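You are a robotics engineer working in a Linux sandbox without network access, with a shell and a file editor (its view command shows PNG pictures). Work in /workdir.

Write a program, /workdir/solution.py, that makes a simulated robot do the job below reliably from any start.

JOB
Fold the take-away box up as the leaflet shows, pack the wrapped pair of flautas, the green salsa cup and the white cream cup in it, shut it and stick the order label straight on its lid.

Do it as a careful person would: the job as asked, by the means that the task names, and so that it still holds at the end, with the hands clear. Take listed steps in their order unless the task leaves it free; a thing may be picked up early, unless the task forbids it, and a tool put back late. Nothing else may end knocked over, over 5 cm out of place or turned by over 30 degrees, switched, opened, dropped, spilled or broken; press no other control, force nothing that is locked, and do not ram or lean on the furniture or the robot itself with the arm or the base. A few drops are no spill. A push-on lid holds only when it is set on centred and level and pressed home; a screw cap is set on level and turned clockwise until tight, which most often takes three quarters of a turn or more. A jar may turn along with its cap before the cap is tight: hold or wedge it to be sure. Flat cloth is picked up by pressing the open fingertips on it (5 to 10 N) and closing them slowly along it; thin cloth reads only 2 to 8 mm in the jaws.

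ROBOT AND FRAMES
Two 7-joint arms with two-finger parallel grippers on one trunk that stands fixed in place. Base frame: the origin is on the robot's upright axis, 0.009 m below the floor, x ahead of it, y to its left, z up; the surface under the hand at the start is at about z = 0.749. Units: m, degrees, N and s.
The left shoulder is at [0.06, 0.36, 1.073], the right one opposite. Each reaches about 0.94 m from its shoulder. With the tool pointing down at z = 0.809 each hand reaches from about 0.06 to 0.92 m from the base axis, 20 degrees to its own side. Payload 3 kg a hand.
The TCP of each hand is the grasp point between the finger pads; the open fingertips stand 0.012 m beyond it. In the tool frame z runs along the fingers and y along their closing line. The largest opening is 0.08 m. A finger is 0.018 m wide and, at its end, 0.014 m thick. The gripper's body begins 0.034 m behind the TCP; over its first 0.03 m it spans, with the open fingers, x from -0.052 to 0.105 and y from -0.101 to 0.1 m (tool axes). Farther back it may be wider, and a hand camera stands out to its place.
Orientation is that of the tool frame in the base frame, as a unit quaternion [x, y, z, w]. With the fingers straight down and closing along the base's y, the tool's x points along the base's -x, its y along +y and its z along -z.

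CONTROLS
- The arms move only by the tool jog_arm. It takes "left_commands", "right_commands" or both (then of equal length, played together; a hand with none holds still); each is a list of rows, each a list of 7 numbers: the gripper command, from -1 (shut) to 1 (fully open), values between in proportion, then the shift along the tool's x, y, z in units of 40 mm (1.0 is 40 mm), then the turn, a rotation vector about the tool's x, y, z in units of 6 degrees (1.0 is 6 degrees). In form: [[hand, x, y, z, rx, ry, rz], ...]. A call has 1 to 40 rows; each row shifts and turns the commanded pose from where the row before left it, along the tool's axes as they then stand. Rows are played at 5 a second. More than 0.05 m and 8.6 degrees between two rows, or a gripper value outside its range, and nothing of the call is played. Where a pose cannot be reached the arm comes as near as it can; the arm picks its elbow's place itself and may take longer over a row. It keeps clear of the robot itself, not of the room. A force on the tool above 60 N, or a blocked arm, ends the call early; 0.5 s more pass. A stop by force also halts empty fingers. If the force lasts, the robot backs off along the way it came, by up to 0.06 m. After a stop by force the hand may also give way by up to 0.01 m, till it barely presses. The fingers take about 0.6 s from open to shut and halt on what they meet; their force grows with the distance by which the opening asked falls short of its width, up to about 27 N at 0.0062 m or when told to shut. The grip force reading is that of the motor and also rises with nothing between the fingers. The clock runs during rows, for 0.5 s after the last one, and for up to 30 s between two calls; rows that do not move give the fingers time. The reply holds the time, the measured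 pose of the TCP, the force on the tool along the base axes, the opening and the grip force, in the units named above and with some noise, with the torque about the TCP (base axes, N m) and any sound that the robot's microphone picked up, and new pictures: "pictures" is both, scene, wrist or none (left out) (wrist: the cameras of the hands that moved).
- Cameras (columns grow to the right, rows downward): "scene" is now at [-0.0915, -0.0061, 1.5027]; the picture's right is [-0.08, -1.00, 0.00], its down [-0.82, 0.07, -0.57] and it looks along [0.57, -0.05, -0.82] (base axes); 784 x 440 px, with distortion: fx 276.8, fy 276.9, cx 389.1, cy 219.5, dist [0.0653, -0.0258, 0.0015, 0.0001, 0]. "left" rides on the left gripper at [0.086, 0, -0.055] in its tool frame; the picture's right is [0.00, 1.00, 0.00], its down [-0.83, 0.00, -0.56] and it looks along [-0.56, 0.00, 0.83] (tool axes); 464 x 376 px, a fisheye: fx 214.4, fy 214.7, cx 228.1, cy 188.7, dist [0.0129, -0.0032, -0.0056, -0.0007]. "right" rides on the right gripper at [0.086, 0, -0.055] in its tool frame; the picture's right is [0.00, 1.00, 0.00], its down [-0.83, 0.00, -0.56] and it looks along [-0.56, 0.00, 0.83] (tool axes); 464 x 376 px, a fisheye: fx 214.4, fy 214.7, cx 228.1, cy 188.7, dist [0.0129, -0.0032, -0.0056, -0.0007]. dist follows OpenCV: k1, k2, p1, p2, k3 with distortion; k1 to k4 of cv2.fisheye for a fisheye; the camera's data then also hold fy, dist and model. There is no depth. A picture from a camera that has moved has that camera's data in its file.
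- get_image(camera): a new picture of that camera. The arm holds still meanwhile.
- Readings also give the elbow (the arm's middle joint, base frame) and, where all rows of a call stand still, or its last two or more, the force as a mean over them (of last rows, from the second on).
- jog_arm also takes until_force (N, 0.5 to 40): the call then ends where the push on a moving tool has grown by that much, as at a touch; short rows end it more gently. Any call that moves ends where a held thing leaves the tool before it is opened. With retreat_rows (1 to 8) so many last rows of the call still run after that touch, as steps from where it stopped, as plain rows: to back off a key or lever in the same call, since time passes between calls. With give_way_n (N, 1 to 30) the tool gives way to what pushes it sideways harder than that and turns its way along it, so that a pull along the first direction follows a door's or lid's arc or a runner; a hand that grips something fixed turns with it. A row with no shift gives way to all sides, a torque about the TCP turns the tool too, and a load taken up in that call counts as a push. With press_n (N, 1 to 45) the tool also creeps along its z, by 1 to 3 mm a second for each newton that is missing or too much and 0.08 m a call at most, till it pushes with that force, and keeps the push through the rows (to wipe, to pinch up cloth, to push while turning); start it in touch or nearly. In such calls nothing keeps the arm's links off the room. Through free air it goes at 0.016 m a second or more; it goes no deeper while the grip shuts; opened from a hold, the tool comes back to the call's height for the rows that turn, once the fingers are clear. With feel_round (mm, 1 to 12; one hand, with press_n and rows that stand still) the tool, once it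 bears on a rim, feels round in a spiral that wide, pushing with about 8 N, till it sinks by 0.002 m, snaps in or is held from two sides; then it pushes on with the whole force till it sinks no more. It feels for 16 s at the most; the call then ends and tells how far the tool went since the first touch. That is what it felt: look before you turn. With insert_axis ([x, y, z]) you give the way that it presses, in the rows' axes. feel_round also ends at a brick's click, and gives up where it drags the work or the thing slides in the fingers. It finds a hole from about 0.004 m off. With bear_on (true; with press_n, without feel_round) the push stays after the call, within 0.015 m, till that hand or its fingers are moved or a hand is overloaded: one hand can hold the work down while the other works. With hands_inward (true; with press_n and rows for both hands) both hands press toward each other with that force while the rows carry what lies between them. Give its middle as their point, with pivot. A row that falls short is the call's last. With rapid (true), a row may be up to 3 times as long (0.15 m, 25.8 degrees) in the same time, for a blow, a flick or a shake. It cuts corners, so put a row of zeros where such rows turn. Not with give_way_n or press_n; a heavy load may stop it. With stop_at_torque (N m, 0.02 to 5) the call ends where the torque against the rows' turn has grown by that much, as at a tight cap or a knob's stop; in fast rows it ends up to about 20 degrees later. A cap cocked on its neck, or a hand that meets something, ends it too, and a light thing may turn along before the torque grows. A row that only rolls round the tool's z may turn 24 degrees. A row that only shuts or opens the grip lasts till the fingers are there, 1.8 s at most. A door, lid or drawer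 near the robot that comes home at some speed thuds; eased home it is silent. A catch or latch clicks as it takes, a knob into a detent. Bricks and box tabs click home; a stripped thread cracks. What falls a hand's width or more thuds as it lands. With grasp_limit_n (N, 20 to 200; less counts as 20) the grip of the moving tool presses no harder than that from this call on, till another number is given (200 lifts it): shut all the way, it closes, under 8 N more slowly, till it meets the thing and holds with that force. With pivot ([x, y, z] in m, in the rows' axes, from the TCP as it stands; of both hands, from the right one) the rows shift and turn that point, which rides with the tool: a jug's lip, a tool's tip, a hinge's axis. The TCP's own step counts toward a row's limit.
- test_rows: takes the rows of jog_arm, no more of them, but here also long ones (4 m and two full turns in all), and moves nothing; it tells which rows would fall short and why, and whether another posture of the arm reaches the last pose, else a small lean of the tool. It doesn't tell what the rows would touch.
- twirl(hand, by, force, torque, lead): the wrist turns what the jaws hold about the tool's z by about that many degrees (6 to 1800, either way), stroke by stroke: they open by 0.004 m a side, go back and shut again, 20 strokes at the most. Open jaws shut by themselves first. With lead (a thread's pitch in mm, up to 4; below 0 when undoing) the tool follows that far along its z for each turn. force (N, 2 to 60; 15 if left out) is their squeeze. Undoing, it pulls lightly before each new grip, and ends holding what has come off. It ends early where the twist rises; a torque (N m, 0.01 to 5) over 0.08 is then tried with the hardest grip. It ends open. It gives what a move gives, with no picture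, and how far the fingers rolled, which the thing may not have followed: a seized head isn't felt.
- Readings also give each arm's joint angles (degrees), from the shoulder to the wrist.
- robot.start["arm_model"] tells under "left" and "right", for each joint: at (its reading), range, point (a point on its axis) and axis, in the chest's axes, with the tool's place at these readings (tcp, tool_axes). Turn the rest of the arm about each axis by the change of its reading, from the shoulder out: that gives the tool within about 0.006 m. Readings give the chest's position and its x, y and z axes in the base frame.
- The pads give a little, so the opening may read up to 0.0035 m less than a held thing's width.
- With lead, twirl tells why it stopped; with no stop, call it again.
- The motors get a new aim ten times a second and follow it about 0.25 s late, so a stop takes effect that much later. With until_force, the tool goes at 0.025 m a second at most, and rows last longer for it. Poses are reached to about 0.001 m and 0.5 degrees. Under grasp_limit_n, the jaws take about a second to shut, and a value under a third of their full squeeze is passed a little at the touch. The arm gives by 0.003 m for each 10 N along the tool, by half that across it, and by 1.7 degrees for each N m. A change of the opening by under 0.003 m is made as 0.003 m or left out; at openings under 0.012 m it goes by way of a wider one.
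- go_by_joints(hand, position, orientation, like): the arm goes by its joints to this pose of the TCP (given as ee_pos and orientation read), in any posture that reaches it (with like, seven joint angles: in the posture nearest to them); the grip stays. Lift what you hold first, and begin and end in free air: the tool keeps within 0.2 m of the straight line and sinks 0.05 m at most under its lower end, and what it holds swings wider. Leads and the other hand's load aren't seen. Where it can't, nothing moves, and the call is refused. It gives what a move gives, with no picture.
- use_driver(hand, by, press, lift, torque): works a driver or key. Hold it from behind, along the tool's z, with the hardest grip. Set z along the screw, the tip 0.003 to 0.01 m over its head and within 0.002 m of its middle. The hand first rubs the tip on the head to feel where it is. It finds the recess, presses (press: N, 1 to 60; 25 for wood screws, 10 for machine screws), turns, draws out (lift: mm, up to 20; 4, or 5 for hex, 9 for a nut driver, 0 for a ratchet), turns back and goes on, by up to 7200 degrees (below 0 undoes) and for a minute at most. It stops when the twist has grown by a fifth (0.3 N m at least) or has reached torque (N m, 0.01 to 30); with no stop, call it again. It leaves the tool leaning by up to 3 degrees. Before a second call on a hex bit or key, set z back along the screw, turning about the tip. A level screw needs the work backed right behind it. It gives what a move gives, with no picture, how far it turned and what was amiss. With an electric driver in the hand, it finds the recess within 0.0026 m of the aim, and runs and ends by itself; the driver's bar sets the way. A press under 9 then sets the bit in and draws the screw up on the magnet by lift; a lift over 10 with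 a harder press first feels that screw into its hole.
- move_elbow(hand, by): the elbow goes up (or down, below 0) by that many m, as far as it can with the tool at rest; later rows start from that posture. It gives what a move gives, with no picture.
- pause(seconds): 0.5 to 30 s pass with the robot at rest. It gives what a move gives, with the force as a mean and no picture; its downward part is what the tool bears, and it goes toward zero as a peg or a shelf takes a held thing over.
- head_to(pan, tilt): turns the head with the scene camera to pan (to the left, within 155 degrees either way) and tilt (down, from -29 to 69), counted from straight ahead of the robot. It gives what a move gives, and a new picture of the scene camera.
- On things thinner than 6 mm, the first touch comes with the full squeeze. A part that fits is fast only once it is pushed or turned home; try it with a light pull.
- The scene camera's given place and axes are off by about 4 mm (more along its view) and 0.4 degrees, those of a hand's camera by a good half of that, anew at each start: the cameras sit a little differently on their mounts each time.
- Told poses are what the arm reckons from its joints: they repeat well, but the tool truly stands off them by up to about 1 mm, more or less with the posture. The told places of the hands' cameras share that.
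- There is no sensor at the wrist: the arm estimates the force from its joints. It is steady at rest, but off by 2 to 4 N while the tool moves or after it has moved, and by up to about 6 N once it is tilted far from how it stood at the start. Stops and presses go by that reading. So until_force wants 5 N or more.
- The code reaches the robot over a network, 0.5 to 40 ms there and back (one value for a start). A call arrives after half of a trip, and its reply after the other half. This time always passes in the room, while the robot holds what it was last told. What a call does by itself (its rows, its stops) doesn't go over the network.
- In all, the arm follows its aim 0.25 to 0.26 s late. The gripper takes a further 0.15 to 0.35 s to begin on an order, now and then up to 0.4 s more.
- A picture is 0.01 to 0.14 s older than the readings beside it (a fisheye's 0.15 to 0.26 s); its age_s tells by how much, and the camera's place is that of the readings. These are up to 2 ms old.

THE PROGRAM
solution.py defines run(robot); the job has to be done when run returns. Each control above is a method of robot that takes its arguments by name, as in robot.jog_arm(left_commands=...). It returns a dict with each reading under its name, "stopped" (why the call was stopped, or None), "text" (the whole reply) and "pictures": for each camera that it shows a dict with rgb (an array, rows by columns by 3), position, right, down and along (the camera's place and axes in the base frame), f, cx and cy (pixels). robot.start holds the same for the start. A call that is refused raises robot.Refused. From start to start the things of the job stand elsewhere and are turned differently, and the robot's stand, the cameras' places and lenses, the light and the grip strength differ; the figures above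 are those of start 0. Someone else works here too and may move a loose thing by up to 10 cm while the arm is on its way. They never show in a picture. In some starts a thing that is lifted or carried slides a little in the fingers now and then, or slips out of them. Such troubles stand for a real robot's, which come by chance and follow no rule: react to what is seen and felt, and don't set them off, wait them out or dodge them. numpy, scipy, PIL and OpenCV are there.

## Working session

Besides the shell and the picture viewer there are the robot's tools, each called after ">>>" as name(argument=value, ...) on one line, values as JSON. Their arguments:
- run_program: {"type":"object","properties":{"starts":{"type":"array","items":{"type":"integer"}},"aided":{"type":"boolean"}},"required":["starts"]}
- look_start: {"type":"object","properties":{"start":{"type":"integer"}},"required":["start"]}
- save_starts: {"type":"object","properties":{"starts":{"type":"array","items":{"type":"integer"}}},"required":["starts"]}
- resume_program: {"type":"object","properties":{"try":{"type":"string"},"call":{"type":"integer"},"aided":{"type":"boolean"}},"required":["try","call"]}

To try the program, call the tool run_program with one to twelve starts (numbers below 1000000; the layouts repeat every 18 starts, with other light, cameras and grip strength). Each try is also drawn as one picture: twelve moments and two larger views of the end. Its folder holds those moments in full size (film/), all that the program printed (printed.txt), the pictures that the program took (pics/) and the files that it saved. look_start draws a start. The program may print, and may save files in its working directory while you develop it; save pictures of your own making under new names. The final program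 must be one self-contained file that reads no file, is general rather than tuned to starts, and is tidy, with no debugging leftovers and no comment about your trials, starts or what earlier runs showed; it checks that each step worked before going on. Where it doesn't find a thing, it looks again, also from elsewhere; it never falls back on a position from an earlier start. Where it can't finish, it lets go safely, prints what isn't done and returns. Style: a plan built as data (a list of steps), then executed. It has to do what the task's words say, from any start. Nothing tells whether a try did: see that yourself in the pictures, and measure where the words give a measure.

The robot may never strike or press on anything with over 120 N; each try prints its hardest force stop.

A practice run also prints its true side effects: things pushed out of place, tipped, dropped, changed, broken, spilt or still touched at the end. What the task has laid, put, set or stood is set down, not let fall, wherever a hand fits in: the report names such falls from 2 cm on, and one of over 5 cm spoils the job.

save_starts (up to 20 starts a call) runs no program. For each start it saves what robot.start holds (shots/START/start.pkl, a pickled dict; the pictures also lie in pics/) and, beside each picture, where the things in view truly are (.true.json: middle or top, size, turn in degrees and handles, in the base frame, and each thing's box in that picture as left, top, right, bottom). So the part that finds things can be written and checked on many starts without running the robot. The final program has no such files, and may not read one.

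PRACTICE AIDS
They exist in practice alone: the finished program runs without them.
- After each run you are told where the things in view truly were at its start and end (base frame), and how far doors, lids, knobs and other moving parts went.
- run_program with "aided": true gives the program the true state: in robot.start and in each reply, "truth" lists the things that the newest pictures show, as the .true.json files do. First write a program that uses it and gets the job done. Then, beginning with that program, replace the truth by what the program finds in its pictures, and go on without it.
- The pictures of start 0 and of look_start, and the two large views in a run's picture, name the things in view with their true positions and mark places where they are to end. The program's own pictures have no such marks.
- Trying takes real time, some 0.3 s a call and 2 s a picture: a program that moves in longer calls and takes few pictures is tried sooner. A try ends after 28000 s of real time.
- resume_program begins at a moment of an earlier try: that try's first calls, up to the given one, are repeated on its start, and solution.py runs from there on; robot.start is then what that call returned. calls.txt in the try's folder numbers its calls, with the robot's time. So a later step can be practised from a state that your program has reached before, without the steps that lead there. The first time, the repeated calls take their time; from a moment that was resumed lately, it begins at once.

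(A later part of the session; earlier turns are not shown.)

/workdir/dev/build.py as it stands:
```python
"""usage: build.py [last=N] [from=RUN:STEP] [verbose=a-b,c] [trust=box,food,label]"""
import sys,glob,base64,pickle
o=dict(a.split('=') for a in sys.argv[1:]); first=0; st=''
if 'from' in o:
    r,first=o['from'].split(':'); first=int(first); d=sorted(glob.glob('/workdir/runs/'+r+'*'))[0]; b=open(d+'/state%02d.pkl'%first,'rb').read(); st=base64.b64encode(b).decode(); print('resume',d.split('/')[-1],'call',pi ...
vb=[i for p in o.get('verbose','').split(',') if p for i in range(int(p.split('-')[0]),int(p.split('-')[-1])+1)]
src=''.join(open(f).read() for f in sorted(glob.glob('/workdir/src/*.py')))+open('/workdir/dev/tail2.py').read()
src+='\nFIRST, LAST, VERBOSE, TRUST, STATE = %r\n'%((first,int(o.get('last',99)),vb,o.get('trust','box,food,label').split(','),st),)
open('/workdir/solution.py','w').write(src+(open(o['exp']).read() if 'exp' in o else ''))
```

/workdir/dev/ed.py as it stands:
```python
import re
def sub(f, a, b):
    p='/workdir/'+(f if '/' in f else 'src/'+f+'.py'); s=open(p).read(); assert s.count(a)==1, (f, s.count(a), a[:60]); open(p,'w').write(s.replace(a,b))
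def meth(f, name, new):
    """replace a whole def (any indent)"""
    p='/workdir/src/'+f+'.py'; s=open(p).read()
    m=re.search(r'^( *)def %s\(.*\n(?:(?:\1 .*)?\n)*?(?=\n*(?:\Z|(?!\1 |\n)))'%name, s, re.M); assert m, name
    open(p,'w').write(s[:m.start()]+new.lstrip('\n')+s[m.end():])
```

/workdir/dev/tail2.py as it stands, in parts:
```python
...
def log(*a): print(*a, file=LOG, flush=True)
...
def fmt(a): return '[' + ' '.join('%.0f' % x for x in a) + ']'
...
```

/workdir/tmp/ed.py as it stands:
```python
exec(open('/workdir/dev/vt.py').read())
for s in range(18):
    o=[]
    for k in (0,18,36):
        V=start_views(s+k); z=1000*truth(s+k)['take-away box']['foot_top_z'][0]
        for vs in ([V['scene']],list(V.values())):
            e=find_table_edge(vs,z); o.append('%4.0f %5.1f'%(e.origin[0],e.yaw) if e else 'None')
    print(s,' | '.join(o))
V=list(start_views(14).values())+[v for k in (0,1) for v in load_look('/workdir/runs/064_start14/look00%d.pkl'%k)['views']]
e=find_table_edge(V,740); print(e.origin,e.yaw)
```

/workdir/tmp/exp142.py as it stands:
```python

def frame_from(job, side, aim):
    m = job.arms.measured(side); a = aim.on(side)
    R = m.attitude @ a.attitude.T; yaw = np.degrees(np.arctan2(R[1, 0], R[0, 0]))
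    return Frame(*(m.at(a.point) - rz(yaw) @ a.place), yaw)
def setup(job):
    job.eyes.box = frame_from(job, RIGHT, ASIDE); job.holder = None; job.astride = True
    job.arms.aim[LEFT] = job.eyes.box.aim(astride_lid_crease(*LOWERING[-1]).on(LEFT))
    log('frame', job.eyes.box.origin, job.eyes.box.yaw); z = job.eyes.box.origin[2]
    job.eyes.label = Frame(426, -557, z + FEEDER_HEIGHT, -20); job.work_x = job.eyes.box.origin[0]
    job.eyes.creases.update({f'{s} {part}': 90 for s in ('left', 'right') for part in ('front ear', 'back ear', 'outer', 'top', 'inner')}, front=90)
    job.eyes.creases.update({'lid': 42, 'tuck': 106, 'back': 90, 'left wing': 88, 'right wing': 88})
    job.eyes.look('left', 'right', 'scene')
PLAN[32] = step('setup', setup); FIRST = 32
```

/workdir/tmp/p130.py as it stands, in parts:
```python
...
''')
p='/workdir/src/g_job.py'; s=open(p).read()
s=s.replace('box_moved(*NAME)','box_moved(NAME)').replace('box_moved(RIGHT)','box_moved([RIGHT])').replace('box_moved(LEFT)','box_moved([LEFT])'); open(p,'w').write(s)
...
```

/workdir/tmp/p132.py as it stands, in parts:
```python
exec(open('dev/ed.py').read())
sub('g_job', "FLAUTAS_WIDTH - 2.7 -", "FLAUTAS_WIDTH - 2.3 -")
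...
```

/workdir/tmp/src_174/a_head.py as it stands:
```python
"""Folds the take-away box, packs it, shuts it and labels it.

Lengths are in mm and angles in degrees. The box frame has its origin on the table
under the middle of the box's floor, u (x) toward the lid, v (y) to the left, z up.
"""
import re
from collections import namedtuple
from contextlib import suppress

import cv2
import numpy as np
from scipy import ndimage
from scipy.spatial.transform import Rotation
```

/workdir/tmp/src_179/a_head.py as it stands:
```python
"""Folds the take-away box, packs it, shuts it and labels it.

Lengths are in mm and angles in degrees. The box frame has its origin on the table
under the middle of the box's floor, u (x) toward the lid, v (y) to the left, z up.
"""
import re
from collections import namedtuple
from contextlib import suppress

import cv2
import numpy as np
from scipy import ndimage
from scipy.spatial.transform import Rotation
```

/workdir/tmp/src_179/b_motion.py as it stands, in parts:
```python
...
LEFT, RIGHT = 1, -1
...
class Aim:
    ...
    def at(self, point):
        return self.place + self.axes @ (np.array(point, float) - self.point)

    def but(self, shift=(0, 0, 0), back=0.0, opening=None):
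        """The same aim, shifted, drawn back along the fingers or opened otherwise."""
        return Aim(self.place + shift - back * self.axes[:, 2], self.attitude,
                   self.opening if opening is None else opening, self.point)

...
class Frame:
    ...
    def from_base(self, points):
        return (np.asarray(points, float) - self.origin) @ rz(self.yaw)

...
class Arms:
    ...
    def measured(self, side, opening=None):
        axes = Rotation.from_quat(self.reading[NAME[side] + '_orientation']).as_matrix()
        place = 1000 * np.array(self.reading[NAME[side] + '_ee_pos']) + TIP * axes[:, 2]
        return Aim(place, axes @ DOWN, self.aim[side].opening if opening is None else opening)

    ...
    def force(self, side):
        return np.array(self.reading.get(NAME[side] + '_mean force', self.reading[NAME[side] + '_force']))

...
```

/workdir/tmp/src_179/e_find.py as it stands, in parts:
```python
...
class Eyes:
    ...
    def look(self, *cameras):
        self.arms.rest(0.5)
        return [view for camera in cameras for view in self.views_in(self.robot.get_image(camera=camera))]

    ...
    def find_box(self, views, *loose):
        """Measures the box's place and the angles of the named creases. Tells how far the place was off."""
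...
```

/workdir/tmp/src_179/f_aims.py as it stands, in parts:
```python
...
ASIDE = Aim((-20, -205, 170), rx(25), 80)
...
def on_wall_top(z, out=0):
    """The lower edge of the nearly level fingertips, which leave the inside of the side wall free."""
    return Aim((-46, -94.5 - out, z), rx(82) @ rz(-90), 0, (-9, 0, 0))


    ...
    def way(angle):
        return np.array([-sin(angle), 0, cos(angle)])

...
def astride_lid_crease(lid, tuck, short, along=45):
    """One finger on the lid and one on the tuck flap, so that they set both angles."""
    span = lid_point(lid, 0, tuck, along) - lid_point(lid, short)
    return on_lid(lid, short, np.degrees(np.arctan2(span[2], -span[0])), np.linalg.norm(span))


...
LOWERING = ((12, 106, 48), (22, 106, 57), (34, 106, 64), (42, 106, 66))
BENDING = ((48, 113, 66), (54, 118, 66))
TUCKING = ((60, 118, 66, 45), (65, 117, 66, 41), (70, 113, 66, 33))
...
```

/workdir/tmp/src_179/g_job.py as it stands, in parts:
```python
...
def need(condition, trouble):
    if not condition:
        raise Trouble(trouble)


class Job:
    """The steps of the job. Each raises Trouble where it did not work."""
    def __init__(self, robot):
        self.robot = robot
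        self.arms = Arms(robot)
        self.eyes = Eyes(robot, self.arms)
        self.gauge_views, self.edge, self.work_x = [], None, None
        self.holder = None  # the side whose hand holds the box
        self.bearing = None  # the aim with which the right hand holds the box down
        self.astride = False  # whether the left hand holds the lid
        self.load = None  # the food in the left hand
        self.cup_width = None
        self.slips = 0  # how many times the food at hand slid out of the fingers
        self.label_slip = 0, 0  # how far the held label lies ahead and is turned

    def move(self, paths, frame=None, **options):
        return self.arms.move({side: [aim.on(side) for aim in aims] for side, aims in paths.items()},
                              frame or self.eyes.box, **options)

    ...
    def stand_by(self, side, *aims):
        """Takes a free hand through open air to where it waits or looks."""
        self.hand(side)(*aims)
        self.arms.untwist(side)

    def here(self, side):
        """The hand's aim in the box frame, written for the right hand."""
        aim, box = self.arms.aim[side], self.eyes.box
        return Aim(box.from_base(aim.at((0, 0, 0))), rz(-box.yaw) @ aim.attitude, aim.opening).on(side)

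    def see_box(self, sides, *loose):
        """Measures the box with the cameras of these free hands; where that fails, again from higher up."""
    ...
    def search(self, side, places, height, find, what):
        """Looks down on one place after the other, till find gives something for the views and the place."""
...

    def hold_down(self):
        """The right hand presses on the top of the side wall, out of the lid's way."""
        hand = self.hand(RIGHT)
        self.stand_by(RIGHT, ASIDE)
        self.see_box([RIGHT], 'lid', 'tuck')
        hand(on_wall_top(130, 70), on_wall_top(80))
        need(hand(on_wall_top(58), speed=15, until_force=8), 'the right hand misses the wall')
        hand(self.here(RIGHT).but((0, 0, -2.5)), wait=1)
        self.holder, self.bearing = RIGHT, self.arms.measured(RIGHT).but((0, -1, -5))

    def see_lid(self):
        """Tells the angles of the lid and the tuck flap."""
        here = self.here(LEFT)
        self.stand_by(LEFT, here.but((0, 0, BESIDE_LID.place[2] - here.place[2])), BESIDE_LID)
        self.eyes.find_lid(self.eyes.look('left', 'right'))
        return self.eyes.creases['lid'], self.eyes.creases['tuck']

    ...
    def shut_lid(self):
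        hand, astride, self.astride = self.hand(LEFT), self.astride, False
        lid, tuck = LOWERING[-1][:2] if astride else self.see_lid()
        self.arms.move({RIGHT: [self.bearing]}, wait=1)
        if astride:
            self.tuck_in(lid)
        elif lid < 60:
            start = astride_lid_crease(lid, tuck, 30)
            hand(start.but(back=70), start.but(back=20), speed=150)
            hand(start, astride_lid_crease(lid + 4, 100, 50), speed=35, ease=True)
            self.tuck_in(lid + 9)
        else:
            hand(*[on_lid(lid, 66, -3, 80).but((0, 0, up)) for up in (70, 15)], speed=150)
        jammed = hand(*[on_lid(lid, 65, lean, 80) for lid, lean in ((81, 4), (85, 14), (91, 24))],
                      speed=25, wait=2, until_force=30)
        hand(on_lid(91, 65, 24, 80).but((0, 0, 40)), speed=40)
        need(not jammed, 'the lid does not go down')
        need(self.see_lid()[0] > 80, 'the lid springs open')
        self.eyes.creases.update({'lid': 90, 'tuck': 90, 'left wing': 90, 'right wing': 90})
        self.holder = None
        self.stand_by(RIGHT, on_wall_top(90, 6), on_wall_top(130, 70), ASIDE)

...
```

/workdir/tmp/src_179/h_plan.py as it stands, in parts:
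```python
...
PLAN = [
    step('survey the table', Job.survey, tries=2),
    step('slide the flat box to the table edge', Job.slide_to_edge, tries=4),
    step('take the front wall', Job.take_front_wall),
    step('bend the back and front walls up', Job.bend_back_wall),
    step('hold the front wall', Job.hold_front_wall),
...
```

```bash
cd /workdir && python - <<'E'
import glob,re,numpy as np
rows=[]
for f in sorted(glob.glob('runs/1[0-9][0-9]_*/log.txt')):
    t=open(f).read()
    i=t.find('hold the right wall',t.find('pack the cream'))
    if t.find('pack the cream')<0 or i<0: continue
    def get(s):
        for l in s.split('\n'):
            if 'look' in l and 'salsa[' in l and 'cream[' in l and 'flaut[' in l and re.search(r'box~?\[',l):
                g=lambda k:[float(x) for x in re.search(k+r'~?\[([^\]]*)\]',l).group(1).split()][:2]
                b=np.array(g('box')); return np.r_[g('flaut')-b,g('salsa')-b,g('cream')-b]
    a=get(t[i:]); j=t.find('raise the lid'); b=get(t[j:]) if j>0 else None
    if a is not None: rows.append((f.split('/')[1],a,b))
A=np.array([r[1] for r in rows]); B=np.array([r[2] for r in rows if r[2] is not None])
np.set_printoptions(precision=1,suppress=True)
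for X in (A,B): print(len(X)); print(np.percentile(X,[0,10,50,90,100],axis=0))
E
grep -h -A4 "hold the box down" runs/1[5-7]*/log.txt | grep "box \[" | head -30; grep -n "FLAUTAS_WIDTH\s*=\|FLAUTAS_WIDTH,\|^CUP\|CARD" src/a_head.py src/c_box.py src/e_find.py | head; sed -n '/def find_lid/,/def find_board/p' src/e_find.py | head -40
```

```text
47
[[ 32.   -3.  -26.  -59.  -27.   27. ]
 [ 33.   -2.  -24.4 -57.4 -25.   30. ]
 [ 34.   -1.  -22.  -55.  -22.   31. ]
 [ 35.    1.  -20.  -53.6 -20.   34.4]
 [ 35.    4.  -19.  -52.  -18.   36. ]]
47
[[ 32.   -4.  -27.  -60.  -28.   27. ]
 [ 33.   -2.  -25.  -57.4 -25.   29. ]
 [ 34.   -1.  -21.  -55.  -22.   31. ]
 [ 35.    0.4 -19.  -54.  -20.   34.4]
 [ 35.    4.  -18.  -51.  -19.   35. ]]
   box [447 -18 0] moved 2 err [-1.2  0.2  0.2] L 38/37 TF 106/109
   box [457 -127 -1] moved 10 err [ 0.8 -1.8 -0.8] L 47/45 TF 108/98
   box [448 -18 0] moved 2 err [-1.4  0.3  0.1] L 38/38 TF 106/109
   box [449 -128 -1] moved 2 err [ 1.8 -1.7  0. ] L 40/38 TF 106/109
src/c_box.py:4:CARD = 2.6
src/c_box.py:44:        turn, shift = np.eye(3), np.array([0, 0, CARD / 2])
src/e_find.py:5:BOARD, FOOD_HEIGHT, FLAUTAS_WIDTH, FEEDER_HEIGHT = 8.0, 25.0, 50.0, 75.0
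src/e_find.py:23:    return [frame.to_base(face) for skin in (-CARD / 2, CARD / 2) for face in folded(angles, skin)]
    def find_lid(self, views):
        """Measures the box with its lid and tuck flap, however far the lid stands open."""
        def shape(values):
            return box_faces(self.box, {**self.creases, 'lid': values[0], 'tuck': values[1]})

        guesses = ((-25, 70), (0, 70), (20, 70), (38, 70), (55, 60), (72, 100), (90, 90))
        fit = max((Fit(views, shape, guess, [12, 12], 'green') for guess in guesses), key=lambda f: f.share)
        self.creases.update(zip(('lid', 'tuck'), fit.values))
        self.find_box(views, 'lid', 'tuck')

    def find_board(self, views, middle, reach=160):
```

```bash
cd /workdir && sed -n '/def find_box/,/def find_lid/p' src/e_find.py | head -70; cat dev/labset.py | head -50
```

```text
    def find_box(self, views, *loose):
        """Measures the box's place and the angles of the named creases. Tells how far the place was off."""
        def shape(values):
            return box_faces(Frame(*values[:2], old.origin[2], values[2]), {**self.creases, **dict(zip(loose, values[3:]))})

        def fit_from(frame, bent=1.0, sprung=()):
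            angles = [self.creases.get(name, 0) * (bent if name in sprung else 1) for name in loose]
            return Fit(views, shape, [*frame.origin[:2], frame.yaw, *angles], [10, 10, 4] + [12] * len(loose), 'green')

        old = self.box
        fit = fit_from(old)
        if fit.share < 0.8:
            faces = folded(self.creases)
            lift = (0, 0, np.vstack(faces)[:, 2].mean())
            frame, _ = scan(views[:1], [('green', [face - lift for face in faces], 25, 1)], old.origin + lift, 130,
                            old.yaw + np.arange(-45, 46, 5), 4.0)
            fit = max(fit, fit_from(frame), key=lambda f: f.share)
            sprung_back = max((fit_from(old, bent, sprung) for bent in (0.75, 0.5, 0.25, 0) for sprung in (loose, loose[1:])),
                              key=lambda f: f.share)
            fit = sprung_back if sprung_back.share > fit.share + 0.1 else fit
        if fit.share < 0.5:
            raise Trouble('the box does not look as it should')
        self.box = Frame(*fit.values[:2], old.origin[2], fit.values[2])
        self.creases.update(zip(loose, fit.values[3:]))
        return self.box.gap(old)

    def find_lid(self, views):
import json,glob,os,re,sys
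import numpy as np
from PIL import Image
def load_src(d='src'):
    g={}
    exec(''.join(open(f).read() for f in sorted(glob.glob(d+'/*.py'))),g)
    return g
TRUE={}
for l in range(18):
    TRUE[l]={x['name']:x for k in (l,l+18,l+36) for f in glob.glob(f'shots/{k}/pics/*.true.json') for x in json.load(open(f))['things']}
def pic(path):
    p=json.load(open(path[:-4]+'.json')); p['rgb']=np.array(Image.open(path).convert('RGB')); return p
def view(g,path):
    p=pic(path); cam=re.search(r'_(\w+)\.png',os.path.basename(path)).group(1)
    hands={}
    if cam!='scene':
        A=np.array([p['right'],p['down'],p['along']]).T
        M=np.array([[0,1,0],[-0.83,0,-0.56],[-0.56,0,0.83]]).T; M/=np.linalg.norm(M,axis=0)
        R=A@M.T
        tcp=1000*np.array(p['position'])-R@np.array([86,0,-55])
        hands[cam]=g['Aim'](tcp+12*R[:,2],R@g['DOWN'],80)
    return g['View'](cam,p,np.zeros(6),hands)
def runs():
    out={}
    for d in sorted(glob.glob('runs/*_start*'),key=lambda d:int(d[5:].split('_')[0])):
        s=int(d.split('start')[1]); n=len(glob.glob(d+'/pics/*.png'))
        if os.path.exists(d+'/pics/004_right.png') and os.path.exists(d+'/pics/000_scene.png') and n>=out.get(s,(0,0))[1]*0.8: out[s]=(d,n)
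    return {s:d for s,(d,n) in sorted(out.items())}
def label_pics():
    res=[]
    for s,d in runs().items():
        c=1000*np.array(TRUE[s%18]['order label']['centre'])
        for f in sorted(glob.glob(d+'/pics/*_right.json')):
            p=json.load(open(f)); pos=1000*np.array(p['position'])
            if abs(p['along'][2]+0.83)<0.03 and p['right'][1]>0.98 and np.linalg.norm(pos[:2]+(76,0)-c[:2])<150:
                res.append((s,f[:-5]+'.png',pos[2]-c[2]))
    return res
if __name__=='__main__':
    L=label_pics(); print(len(L),len(runs()))
    import collections
    print(collections.Counter(int(round(h/10))*10 for _,_,h in L))
    print(list(runs()))
```

```bash
cd /workdir && python - <<'E'
exec(open('dev/ed.py').read())
sub('g_job','''        self.holder, self.bearing = RIGHT, self.arms.measured(RIGHT).but((0, -1, -5))
''','''        self.holder, self.bearing = RIGHT, self.arms.measured(RIGHT).but((0, -1, -5))
        self.eyes.find_box(self.eyes.look('right'), 'lid', 'tuck')
''')
E
python dev/build.py last=35 verbose=34 trust= exp=tmp/exp142.py
```

```text
(no output)
```

>>> resume_program(try="179_start142", call=402, aided=true)

```text
start 142: the program ran to its end; ended at 676 s after 111 calls; force stops 0; side effects: none; picture: runs/181_start142/film.png
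truly, at the start (base frame, m): take-away box middle [0.429, -0.102, 0.738], turned -96.0 degrees; wrapped pair of flautas middle [0.469, 0.309, 0.757], turned -12.0 degrees; take-away box inside top [0.433, -0.103, 0.739], turned -96.0 degrees; green salsa cup middle [0.41, 0.23, 0.758], turned -12.0 degrees; white cream cup middle [0.49, 0.213, 0.758], turned -12.0 degrees; order label middle [0.426, -0.557, 0.811], turned -72.0 degrees; take-away box right lid wing middle [0.602, -0.232, 0.738], turned to 0.0 degrees (shut 90.0, open 0.0); take-away box right back ear middle [0.507, -0.234, 0.738], turned to 0.0 degrees (shut 90.0, open 0.0); take-away box lid middle [0.613, -0.122, 0.738], turned to -0.0 degrees (shut 90.0, open 0.0); take-away box tuck flap middle [0.7, -0.132, 0.738], turned to -0.0 degrees (shut 90.0, open 0.0); take-away box back wall middle [0.522, -0.112, 0.738], turned to -0.0 degrees (shut 90.0, open 0.0); take-away box right outer wall middle [0.415, -0.232, 0.738], turned to 0.0 degrees (shut 90.0, open 0.0); take-away box right wall top middle [0.412, -0.266, 0.738], turned to 0.0 degrees (shut 90.0, open 0.0); take-away box right inner wall middle [0.408, -0.3, 0.738], turned to 0.0 degrees (shut 90.0, open 0.0); pink prep board middle [0.458, 0.258, 0.74], turned -12.0 degrees; take-away box left lid wing middle [0.625, -0.013, 0.738], turned to 0.0 degrees (shut 90.0, open 0.0)
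truly, at the end (base frame, m): take-away box middle [0.505, -0.014, 0.738], turned -94.0 degrees; wrapped pair of flautas middle [0.534, -0.013, 0.752], turned -93.0 degrees; take-away box inside top [0.509, -0.015, 0.739], turned -94.0 degrees; green salsa cup middle [0.473, -0.07, 0.753], turned 17.0 degrees; white cream cup middle [0.477, 0.024, 0.753], turned 15.0 degrees; order label middle [0.426, -0.557, 0.811], turned -72.0 degrees; take-away box right lid wing middle [0.498, -0.102, 0.824], turned to 88.0 degrees (shut 90.0, open 0.0); take-away box right wall top middle [0.498, -0.109, 0.801], turned to 90.1 degrees (shut 90.0, open 0.0); take-away box right outer wall middle [0.498, -0.113, 0.77], turned to 89.6 degrees (shut 90.0, open 0.0); take-away box right inner wall middle [0.499, -0.105, 0.77], turned to 89.2 degrees (shut 90.0, open 0.0); take-away box left lid wing middle [0.511, 0.073, 0.824], turned to 88.0 degrees (shut 90.0, open 0.0); take-away box tuck flap middle [0.45, -0.01, 0.875], turned to 54.9 degrees (shut 90.0, open 0.0); take-away box left wall top middle [0.512, 0.081, 0.801], turned to 89.2 degrees (shut 90.0, open 0.0); take-away box lid middle [0.521, -0.016, 0.841], turned to 46.9 degrees (shut 90.0, open 0.0); take-away box front wall middle [0.444, -0.01, 0.769], turned to 90.7 degrees (shut 90.0, open 0.0); take-away box left outer wall middle [0.513, 0.084, 0.77], turned to 89.6 degrees (shut 90.0, open 0.0)
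truly, parts that move: take-away box right lid wing turns from 90 (shut) to 0 (open) degrees: 0 at the start, 0 to 88.9 on the way, 88 at the end; take-away box right back ear turns from 90 (shut) to 0 (open) degrees: 0 at the start, 0 to 0 on the way, 0 at the end; take-away box lid turns from 90 (shut) to 0 (open) degrees: -0 at the start, -0 to 86.7 on the way, 46.9 at the end; take-away box tuck flap turns from 90 (shut) to 0 (open) degrees: -0 at the start, -0 to 99.8 on the way, 54.9 at the end; take-away box back wall turns from 90 (shut) to 0 (open) degrees: -0 at the start, -0 to 91.2 on the way, 91.1 at the end; take-away box right outer wall turns from 90 (shut) to 0 (open) degrees: 0 at the start, 0 to 89.6 on the way, 89.6 at the end; take-away box right wall top turns from 90 (shut) to 0 (open) degrees: 0 at the start, 0 to 90.2 on the way, 90.1 at the end; take-away box right inner wall turns from 90 (shut) to 0 (open) degrees: 0 at the start, 0 to 89.2 on the way, 89.2 at the end
Trying to shut the lid: the tuck flap does not go in
Trying to shut the lid: the lid springs open
Trying to shut the lid: the lid springs open
```

```bash
cd /workdir && cat runs/181*/log.txt | sed 's/flaut\[.*salsa/salsa/; s/ y-[67][0-9] t0//g' | cut -c1-200
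```

```text
== 32 setup @0
frame [449.3 -21.1 736.7] -1.0816272237266877
   look 0 left right scene box[12 3 1] y1 t0 BW=91 L=49 LLW=88 RLW=88 salsa[-12 -53 16] cream[-17 36 16]
== 33 hold the box down @4
 t604 R[-20 -205 170] w79.9  
   look 1 right box[12 3 1] y1 t0 BW=91 L=49 LLW=88 RLW=88 salsa[-12 -53 16] cream[-17 36 16]
   box [458 -18 0] moved 10 err [-3.4 -0.2  0.4] L 51/49 TF 88/88
 t609 R[-46 -94 80] w0.0  
 t611 R[-46 -94 58] d[-0 1 8] w0.0 stopped in row 8 (right hand): TOUCH 
 t612 R[-46 -93 72] d[0 -0 2] w0.0 F[-0 -2 10]  
   look 2 right box[6 0 1] y-0 t0 BW=91 L=51 LLW=88 RLW=88 TF=84 salsa[-21 -56 16] cream[-22 33 16]
   box [463 -16 -0] moved 7 err [-0.8  1.6 -0.2] L 51/51 TF 82/84
== 34 shut the lid @12
 t614 R[412 -112 806] d[1 1 5] w0.0 F[-1 -2 16]  :: FR[-1 -2 16] box[1 -2 1] y0 t0 BW=91 L=51 LLW=88 RLW=88 TF=83 ROW=89.6 salsa[-26 -58 16] cream[-28 31 16]
 t616 L[19 -45 97] w62.7  :: FR[-0 -4 8] box[18 -2 1] y-5 t0 BW=91 L=60 LLW=88 RLW=88 TF=100 ROW=89.6 salsa[-14 -56 16] cream[-8 33 16]
 t618 L[12 -45 84] d[4 -0 12] w63.3 g3 stopped in row 5 (left hand): TOUCH :: FR[-1 -3 4] box[18 -2 1] y-5 t0 BW=91 L=62 LLW=88 RLW=88 TF=98 ROW=89.6 salsa[-14 -56 16] cream[-9 33 16]
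TROUBLE the tuck flap does not go in
   look 3 left right box[18 -2 1] y-5 t0 BW=91 L=62 LLW=88 RLW=88 TF=98 ROW=89.6 salsa[-14 -56 16] cream[-9 33 16]
 t621 L[437 -62 887] w62.6  :: FR[-1 -2 3] box[17 -1 1] y-4 t0 BW=91 L=37 LLW=87 RLW=87 TF=69 ROW=89.6 salsa[-14 -56 16] cream[-10 34 16]
 t623 L[70 150 215] d[0 -1 -2] w79.5  :: FR[-1 -2 1] box[18 -1 1] y-4 t0 BW=91 L=20 LLW=86 RLW=85 TF=69 ROW=89.6 salsa[-14 -56 16] cream[-10 34 16]
   look 4 left right box[18 -1 1] y-4 t0 BW=91 L=20 LLW=86 RLW=85 TF=69 ROW=89.6 salsa[-14 -56 16] cream[-10 34 16]
   box [482 -15 -4] moved 23 err [1.1 1.8 0.3] L 22/20 TF 68/69
 t628 R[412 -112 806] w0.0  :: FR[-0 -2 0] box[-1 -1 1] y-0 t0 BW=91 L=20 LLW=86 RLW=85 TF=69 ROW=89.6 salsa[-30 -58 16] cream[-30 32 16]
 t630 L[38 -45 166] d[-0 -0 -2] w64.5  :: FR[-1 -4 0] box[-1 -1 1] y-0 t0 BW=91 L=20 LLW=86 RLW=85 TF=69 ROW=89.6 salsa[-30 -58 16] cream[-30 32 16]
 t633 L[32 -45 127] w60.9  :: FR[-0 -3 -1] box[15 0 1] y-0 t0 BW=91 L=36 LLW=86 RLW=86 TF=82 ROW=89.6 salsa[-13 -57 16] cream[-15 33 16]
 t636 L[19 -45 97] w61.9  :: FR[-0 -3 -1] box[25 1 1] y1 t0 BW=91 L=64 LLW=88 RLW=88 TF=81 ROW=89.6 salsa[-3 -58 16] cream[-7 34 16]
 t637 L[12 -45 84] w61.7  :: FR[-0 -2 -1] box[23 1 1] y1 t0 BW=91 L=74 TF=69 ROW=89.6 salsa[-5 -58 16] cream[-8 34 16]
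 t639 L[10 -45 79] w79.9  :: FR[-0 -2 -2] box[21 -0 1] y2 t0 BW=91 L=79 TF=69 ROW=89.6 salsa[-5 -59 16] cream[-11 33 16]
 t641 L[7 -45 65] d[2 -1 7] w79.2 F[-1 1 16]  :: FR[-1 -2 -2] box[22 -0 1] y2 t0 BW=91 L=86 TF=51 ROW=89.6 salsa[-5 -59 16] cream[-10 33 16]
 t642 L[7 -45 105] w79.9  :: FR[-0 -2 -2] box[11 1 1] y-1 t0 BW=91 L=57 LLW=88 RLW=88 TF=55 ROW=89.6 salsa[-18 -57 16] cream[-20 35 16]
 t644 L[70 150 215] w79.9  :: FR[-1 -2 -1] box[9 1 1] y-1 t0 BW=91 L=43 LLW=88 RLW=88 TF=55 ROW=89.6 salsa[-21 -56 16] cream[-21 36 16]
   look 5 left right box[9 1 1] y-1 t0 BW=91 L=43 LLW=88 RLW=88 TF=55 ROW=89.6 salsa[-21 -56 16] cream[-21 36 16]
   box [492 -13 -6] moved 13 err [ 0.8  2.5 -1.4] L 43/43 TF 51/55
TROUBLE the lid springs open
   look 6 left right box[-1 -2 1] y1 t0 BW=91 L=43 LLW=88 RLW=88 TF=55 ROW=89.6 salsa[-27 -61 16] cream[-32 31 16]
 t650 L[70 150 215] w79.9  :: FR[-0 -1 -2] box[-1 -2 1] y1 t0 BW=91 L=43 LLW=88 RLW=88 TF=55 ROW=89.6 salsa[-27 -61 16] cream[-32 31 16]
   look 7 left right box[-1 -2 1] y1 t0 BW=91 L=43 LLW=88 RLW=88 TF=55 ROW=89.6 salsa[-27 -61 16] cream[-32 31 16]
   box [491 -13 -6] moved 1 err [ 0.2  2.2 -1.2] L 43/43 TF 52/55
 t654 R[412 -112 806] w0.0  :: FR[-0 -2 -2] box[-0 -2 1] y1 t0 BW=91 L=43 LLW=88 RLW=88 TF=55 ROW=89.6 salsa[-27 -60 16] cream[-31 32 16]
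 t657 L[7 -45 150] w69.0  :: FR[1 -2 -2] box[-0 -2 1] y1 t0 BW=91 L=43 LLW=88 RLW=88 TF=55 ROW=89.6 salsa[-27 -60 16] cream[-31 32 16]
 t659 L[12 -45 112] w63.1  :: FR[1 -2 -2] box[19 -0 1] y2 t0 BW=91 L=55 LLW=88 RLW=88 TF=71 ROW=89.6 salsa[-7 -58 16] cream[-14 34 16]
 t660 L[19 -45 97] w63.1  :: FR[1 -2 -2] box[31 1 1] y6 t0 BW=91 L=67 TF=69 ROW=89.6 salsa[10 -58 16] cream[-3 33 16]
 t662 L[12 -45 84] w63.1  :: FR[1 -2 -2] box[28 2 1] y5 t0 BW=91 L=76 TF=69 ROW=89.6 salsa[6 -59 16] cream[-6 33 16]
 t664 L[10 -45 79] w79.9  :: FR[1 -2 -3] box[27 2 1] y5 t0 BW=91 L=80 TF=69 ROW=89.6 salsa[3 -58 16] cream[-8 34 16]
 t665 L[7 -45 65] d[2 -1 7] w78.8 F[-2 1 18]  :: FR[1 -3 -2] box[26 -0 1] y5 t0 BW=91 L=87 TF=47 ROW=89.6 salsa[3 -60 16] cream[-8 32 16]
 t667 L[7 -45 105] w79.9  :: FR[1 -3 -2] box[17 -0 1] y3 t0 BW=91 L=61 LLW=88 RLW=88 TF=55 ROW=89.6 salsa[-8 -59 16] cream[-15 34 16]
 t669 L[70 150 215] w79.9  :: FR[1 -3 -0] box[14 0 1] y2 t0 BW=91 L=47 LLW=88 RLW=88 TF=55 ROW=89.6 salsa[-12 -59 16] cream[-18 35 16]
   look 8 left right box[14 0 1] y2 t0 BW=91 L=47 LLW=88 RLW=88 TF=55 ROW=89.6 salsa[-12 -59 16] cream[-18 35 16]
   box [508 -12 -5] moved 18 err [ 2.9  2.4 -0.8] L 48/47 TF 52/55
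TROUBLE the lid springs open
   look 9 left right box[-3 -2 1] y1 t0 BW=91 L=47 LLW=88 RLW=88 TF=55 ROW=89.6 salsa[-30 -61 16] cream[-34 33 16]
GAVE UP
 t674 L[577 129 952] w79.9 R[412 -112 806] w20.0  :: FR[1 -3 -0] box[-3 -2 1] y1 t0 BW=91 L=47 LLW=88 RLW=88 TF=55 ROW=89.6 salsa[-30 -61 16] cream[-34 33 16]
 t676 R[413 -162 887] w20.0  :: FR[-0 -4 -2] box[-3 -2 1] y1 t0 BW=90 L=47 LLW=88 RLW=88 TF=55 ROW=89.6 salsa[-30 -61 16] cream[-34 33 16]
```

```bash
cd /workdir
cp tmp/exp142.py tmp/exp142b.py && cat >> tmp/exp142b.py <<'E'
def tuck_in(self, lid):
    hand = self.hand(LEFT)
    for pose in [p for p in LOWERING + BENDING if p[0] >= min(lid, 50)]:
        a, b = self.here(LEFT), astride_lid_crease(*pose)
        d = a.at(b.point) - b.place
        hand(b.but(d / 2), speed=25, ease=True, wait=1)
        hand(b, speed=25, ease=True, wait=1)
        log('      FL', fmt(self.arms.force(LEFT)))
    raise SystemError
Job.tuck_in = tuck_in
E
python dev/build.py last=34 verbose=34 trust= exp=tmp/exp142b.py
```

```text
(no output)
```

>>> resume_program(try="179_start142", call=402, aided=true)

```text
start 142: the program ran to its end; ended at 629 s after 45 calls; force stops 0; side effects: order box lid is still touched; picture: runs/182_start142/film.png
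truly, at the start (base frame, m): take-away box middle [0.429, -0.102, 0.738], turned -96.0 degrees; wrapped pair of flautas middle [0.469, 0.309, 0.757], turned -12.0 degrees; take-away box inside top [0.433, -0.103, 0.739], turned -96.0 degrees; green salsa cup middle [0.41, 0.23, 0.758], turned -12.0 degrees; white cream cup middle [0.49, 0.213, 0.758], turned -12.0 degrees; order label middle [0.426, -0.557, 0.811], turned -72.0 degrees; take-away box right lid wing middle [0.602, -0.232, 0.738], turned to 0.0 degrees (shut 90.0, open 0.0); take-away box right back ear middle [0.507, -0.234, 0.738], turned to 0.0 degrees (shut 90.0, open 0.0); take-away box lid middle [0.613, -0.122, 0.738], turned to -0.0 degrees (shut 90.0, open 0.0); take-away box tuck flap middle [0.7, -0.132, 0.738], turned to -0.0 degrees (shut 90.0, open 0.0); take-away box back wall middle [0.522, -0.112, 0.738], turned to -0.0 degrees (shut 90.0, open 0.0); take-away box right outer wall middle [0.415, -0.232, 0.738], turned to 0.0 degrees (shut 90.0, open 0.0); take-away box right wall top middle [0.412, -0.266, 0.738], turned to 0.0 degrees (shut 90.0, open 0.0); take-away box right inner wall middle [0.408, -0.3, 0.738], turned to 0.0 degrees (shut 90.0, open 0.0); pink prep board middle [0.458, 0.258, 0.74], turned -12.0 degrees; take-away box left lid wing middle [0.625, -0.013, 0.738], turned to 0.0 degrees (shut 90.0, open 0.0)
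truly, at the end (base frame, m): take-away box middle [0.463, -0.012, 0.738], turned -99.0 degrees; wrapped pair of flautas middle [0.494, -0.015, 0.752], turned -97.0 degrees; take-away box inside top [0.467, -0.012, 0.739], turned -99.0 degrees; green salsa cup middle [0.429, -0.065, 0.753], turned 13.0 degrees; white cream cup middle [0.439, 0.025, 0.753], turned 11.0 degrees; order label middle [0.426, -0.557, 0.811], turned -72.0 degrees; take-away box tuck flap middle [0.451, -0.01, 0.912], turned to 69.2 degrees (shut 90.0, open 0.0); take-away box right lid wing middle [0.466, -0.102, 0.849], turned to 85.4 degrees (shut 90.0, open 0.0); take-away box lid middle [0.501, -0.017, 0.857], turned to 20.6 degrees (shut 90.0, open 0.0); take-away box right wall top middle [0.449, -0.106, 0.801], turned to 90.1 degrees (shut 90.0, open 0.0); take-away box right outer wall middle [0.449, -0.109, 0.77], turned to 89.6 degrees (shut 90.0, open 0.0); take-away box front wall middle [0.402, -0.003, 0.769], turned to 89.6 degrees (shut 90.0, open 0.0); take-away box left lid wing middle [0.492, 0.074, 0.849], turned to 85.7 degrees (shut 90.0, open 0.0); take-away box back wall middle [0.523, -0.021, 0.769], turned to 91.1 degrees (shut 90.0, open 0.0); take-away box left wall top middle [0.477, 0.082, 0.801], turned to 89.2 degrees (shut 90.0, open 0.0); take-away box left inner wall middle [0.477, 0.079, 0.77], turned to 90.2 degrees (shut 90.0, open 0.0)
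truly, parts that move: take-away box right lid wing turns from 90 (shut) to 0 (open) degrees: 0 at the start, 0 to 88.3 on the way, 85.4 at the end; take-away box right back ear turns from 90 (shut) to 0 (open) degrees: 0 at the start, 0 to 0 on the way, 0 at the end; take-away box lid turns from 90 (shut) to 0 (open) degrees: -0 at the start, -0 to 58.6 on the way, 20.6 at the end; take-away box tuck flap turns from 90 (shut) to 0 (open) degrees: -0 at the start, -0 to 101.1 on the way, 69.2 at the end; take-away box back wall turns from 90 (shut) to 0 (open) degrees: -0 at the start, -0 to 91.2 on the way, 91.1 at the end; take-away box right outer wall turns from 90 (shut) to 0 (open) degrees: 0 at the start, 0 to 89.6 on the way, 89.6 at the end; take-away box right wall top turns from 90 (shut) to 0 (open) degrees: 0 at the start, 0 to 90.2 on the way, 90.1 at the end; take-away box right inner wall turns from 90 (shut) to 0 (open) degrees: 0 at the start, 0 to 89.2 on the way, 89.2 at the end
```

```bash
cd /workdir && cat > dev/sl.sh <<'E'
cat runs/$1*/log.txt | sed 's/ flaut\[.*//; s/ salsa\[.*cream/ c/; s/ y-*[0-9]* t0$//; s/ .LW=8[0-9]//g; s/ BW=9[01]//; s/ ROW=89.6//' | grep -v "^  File\|^    [a-zA-Z^]" | cut -c1-200
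E
sh dev/sl.sh 182 | sed -n '9,24p'; python - <<'E'
from PIL import Image
import glob
fs=sorted(glob.glob('/workdir/runs/182*/pics/*_right.png'))
print(len(fs))
ims=[Image.open(f).crop((100,0,464,330)) for f in fs[3:10]]
W,H=ims[0].size
o=Image.new('RGB',(W*4,H*2))
for i,m in enumerate(ims): o.paste(m,((i%4)*W,(i//4)*H))
o.point(lambda v:int(255*(v/255)**0.6)).save('/workdir/tmp/v182.png')
E
```

```text
 t611 R[-46 -94 58] d[-0 1 7] w0.0 stopped in row 8 (right hand): TOUCH 
 t612 R[-46 -93 72] d[0 0 2] w0.0 F[0 -3 6]  
   look 2 right box[6 0 1] y-0 t0 L=51 TF=84 c[-22 33 16]
   box [463 -17 -0] moved 6 err [-1.   1.5 -0.3] L 51/51 TF 82/84
== 34 shut the lid @12
 t614 R[412 -112 806] d[1 1 5] w0.0 F[-1 -3 16]  :: FR[-1 -3 16] box[1 -1 1] y0 t0 L=50 TF=82 c[-28 31 16]
 t616 L[20 -48 105] w72.2  :: FR[-1 -3 16] box[2 -1 1] y0 t0 L=48 TF=92
 t617 L[27 -45 105] w72.4  :: FR[-1 -3 16] box[5 -0 1] y-2 t0 L=47 TF=99
      FL [-3 -3 5]
 t618 L[24 -45 103] w65.7  :: FR[-2 -4 11] box[11 1 1] y-2 t0 L=53 TF=101
 t619 L[23 -45 101] w65.7  :: FR[-2 -3 10] box[11 1 1] y-2 t0 L=54 TF=100
      FL [-2 -1 2]
 t620 L[20 -45 99] w61.9  :: FR[-2 -4 10] box[16 -0 1] y-3 t0 L=58 TF=101
 t621 L[19 -45 97] w62.2 F[-2 -0 5]  :: FR[-2 -4 10] box[16 -0 1] y-3 t0 L=59 TF=100
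      FL [-2 -0 5]
TROUBLE Traceback (most recent call last):
17
```

View /workdir/tmp/v182.png

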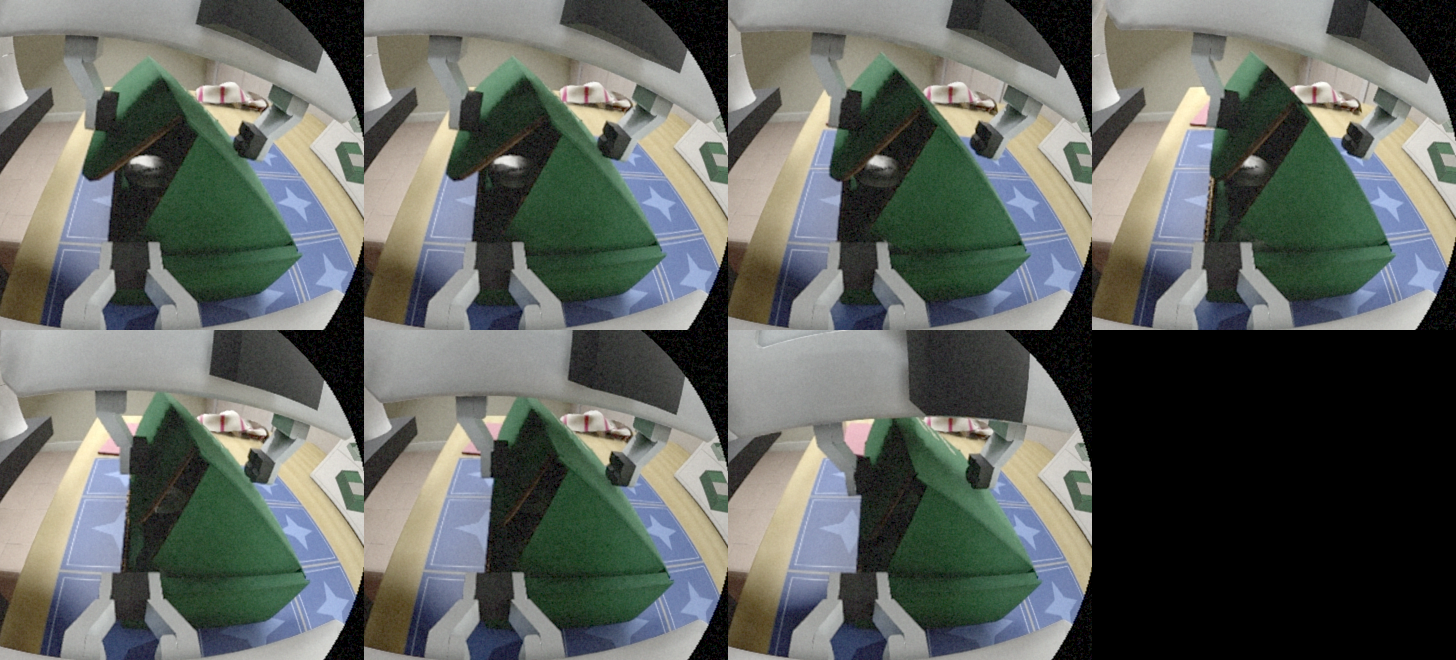

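```bash
cd /workdir
python - <<'E'
exec(open('dev/ed.py').read())
s=open('src/g_job.py').read()
a=s.index('    def hold_down(self):'); b=s.index('    def see_lid(self):')
s=s[:a]+'''    def bear_on_wall(self, start):
        """The right hand presses on the top of the side wall, out of the lid's way."""
        hand = self.hand(RIGHT)
        hand(start, on_wall_top(80))
        need(hand(on_wall_top(58), speed=15, until_force=8), 'the right hand misses the wall')
        hand(self.here(RIGHT).but((0, 0, -2.5)), wait=1)
        self.arms.move({RIGHT: [self.arms.measured(RIGHT).but((0, -1, -5))]}, wait=1)
        self.holder = RIGHT

    def hold_down(self):
        """Holds the box down. If it slid while it was free, the left fingers ease the tuck flap and take it anew."""
        before = self.eyes.box
        self.stand_by(RIGHT, ASIDE)
        self.see_box([RIGHT], 'lid', 'tuck')
        self.bear_on_wall(on_wall_top(130, 70))
        if before.from_base(self.eyes.box.origin)[0] > 4:
            with suppress(Trouble):
                self.eyes.find_box(self.eyes.look('right'), 'lid', 'tuck')
            self.hand(LEFT)(*[astride_lid_crease(*pose) for pose in EASING], speed=25, ease=True)

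'''+s[b:]
open('src/g_job.py','w').write(s)
sub('g_job',"        self.bearing = None  # the aim with which the right hand holds the box down\n","")
sub('g_job','''        lid, tuck = LOWERING[-1][:2] if astride else self.see_lid()
        self.arms.move({RIGHT: [self.bearing]}, wait=1)
        if astride:
''','''        lid, tuck = LOWERING[-1][:2] if astride else self.see_lid()
        if not astride:
            self.bear_on_wall(self.here(RIGHT).but((0, 0, 20)))
        if astride:
''')
sub('f_aims','BENDING = (','EASING = ((46, 70, 51), (38, 68, 50), (38, 86, 56), (40, 104, 62))\nBENDING = (')
E
cp tmp/exp142.py tmp/exp142b.py && cat >> tmp/exp142b.py <<'E'
_hand = Job.hand
def hand_(self, side, frame=None):
    h = _hand(self, side, frame)
    def g(*aims, **o):
        if side != LEFT or not o.get('ease'): return h(*aims, **o)
        for a in aims:
            if h(a, **o): return True
        return False
    return g
Job.hand = hand_
PLAN[33] = PLAN[33]._replace(what='hold down shut')
E
python dev/build.py last=35 verbose=33-34 trust= exp=tmp/exp142b.py
```

```text
(no output)
```

>>> resume_program(try="179_start142", call=402, aided=true)

```text
start 142: the program ran to its end; ended at 678 s after 134 calls; force stops 0; side effects: none; picture: runs/183_start142/film.png
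truly, at the start (base frame, m): take-away box middle [0.429, -0.102, 0.738], turned -96.0 degrees; wrapped pair of flautas middle [0.469, 0.309, 0.757], turned -12.0 degrees; take-away box inside top [0.433, -0.103, 0.739], turned -96.0 degrees; green salsa cup middle [0.41, 0.23, 0.758], turned -12.0 degrees; white cream cup middle [0.49, 0.213, 0.758], turned -12.0 degrees; order label middle [0.426, -0.557, 0.811], turned -72.0 degrees; take-away box right lid wing middle [0.602, -0.232, 0.738], turned to 0.0 degrees (shut 90.0, open 0.0); take-away box right back ear middle [0.507, -0.234, 0.738], turned to 0.0 degrees (shut 90.0, open 0.0); take-away box lid middle [0.613, -0.122, 0.738], turned to -0.0 degrees (shut 90.0, open 0.0); take-away box tuck flap middle [0.7, -0.132, 0.738], turned to -0.0 degrees (shut 90.0, open 0.0); take-away box back wall middle [0.522, -0.112, 0.738], turned to -0.0 degrees (shut 90.0, open 0.0); take-away box right outer wall middle [0.415, -0.232, 0.738], turned to 0.0 degrees (shut 90.0, open 0.0); take-away box right wall top middle [0.412, -0.266, 0.738], turned to 0.0 degrees (shut 90.0, open 0.0); take-away box right inner wall middle [0.408, -0.3, 0.738], turned to 0.0 degrees (shut 90.0, open 0.0); pink prep board middle [0.458, 0.258, 0.74], turned -12.0 degrees; take-away box left lid wing middle [0.625, -0.013, 0.738], turned to 0.0 degrees (shut 90.0, open 0.0)
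truly, at the end (base frame, m): order label middle [0.426, -0.557, 0.811], turned -72.0 degrees; take-away box right wall top middle [0.446, -0.118, 0.801], turned to 94.3 degrees (shut 90.0, open 0.0); take-away box lid middle [0.449, -0.023, 0.799], turned to 90.4 degrees (shut 90.0, open 0.0); take-away box left wall top middle [0.452, 0.072, 0.801], turned to 89.2 degrees (shut 90.0, open 0.0); take-away box back wall middle [0.51, -0.025, 0.769], turned to 91.1 degrees (shut 90.0, open 0.0); take-away box right outer wall middle [0.446, -0.121, 0.77], turned to 89.6 degrees (shut 90.0, open 0.0); take-away box right lid wing middle [0.446, -0.11, 0.776], turned to 88.7 degrees (shut 90.0, open 0.0); take-away box right inner wall middle [0.446, -0.114, 0.769], turned to 85.3 degrees (shut 90.0, open 0.0); take-away box left inner wall middle [0.452, 0.069, 0.77], turned to 90.2 degrees (shut 90.0, open 0.0); take-away box left outer wall middle [0.452, 0.076, 0.77], turned to 89.6 degrees (shut 90.0, open 0.0); take-away box tuck flap middle [0.39, -0.021, 0.77], turned to 89.3 degrees (shut 90.0, open 0.0); take-away box front wall middle [0.387, -0.021, 0.769], turned to 89.2 degrees (shut 90.0, open 0.0); pink prep board middle [0.458, 0.258, 0.74], turned -12.0 degrees; label feeder middle [0.451, -0.549, 0.774], turned -72.0 degrees; box leaflet middle [0.892, -0.057, 0.869], turned -93.0 degrees; striped tortilla cloth middle [0.695, 0.37, 0.754], its own corners [[0.8, 0.332, 0.74], [0.75, 0.413, 0.743], [0.646, 0.344, 0.744], [0.732, 0.366, 0.759]], 19% lying open
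truly, parts that move: take-away box right lid wing turns from 90 (shut) to 0 (open) degrees: 0 at the start, 0 to 89.9 on the way, 88.7 at the end; take-away box right back ear turns from 90 (shut) to 0 (open) degrees: 0 at the start, 0 to 0 on the way, 0 at the end; take-away box lid turns from 90 (shut) to 0 (open) degrees: -0 at the start, -0 to 91 on the way, 90.4 at the end; take-away box tuck flap turns from 90 (shut) to 0 (open) degrees: -0 at the start, -0 to 119.8 on the way, 89.3 at the end; take-away box back wall turns from 90 (shut) to 0 (open) degrees: -0 at the start, -0 to 91.2 on the way, 91.1 at the end; take-away box right outer wall turns from 90 (shut) to 0 (open) degrees: 0 at the start, 0 to 89.8 on the way, 89.6 at the end; take-away box right wall top turns from 90 (shut) to 0 (open) degrees: 0 at the start, 0 to 94.9 on the way, 94.3 at the end; take-away box right inner wall turns from 90 (shut) to 0 (open) degrees: 0 at the start, 0 to 89.2 on the way, 85.3 at the end
Trying to hold down shut: 1.0050940919207108 is not a number from -1 to 1
Trying to shut the lid: the lid does not go down
```

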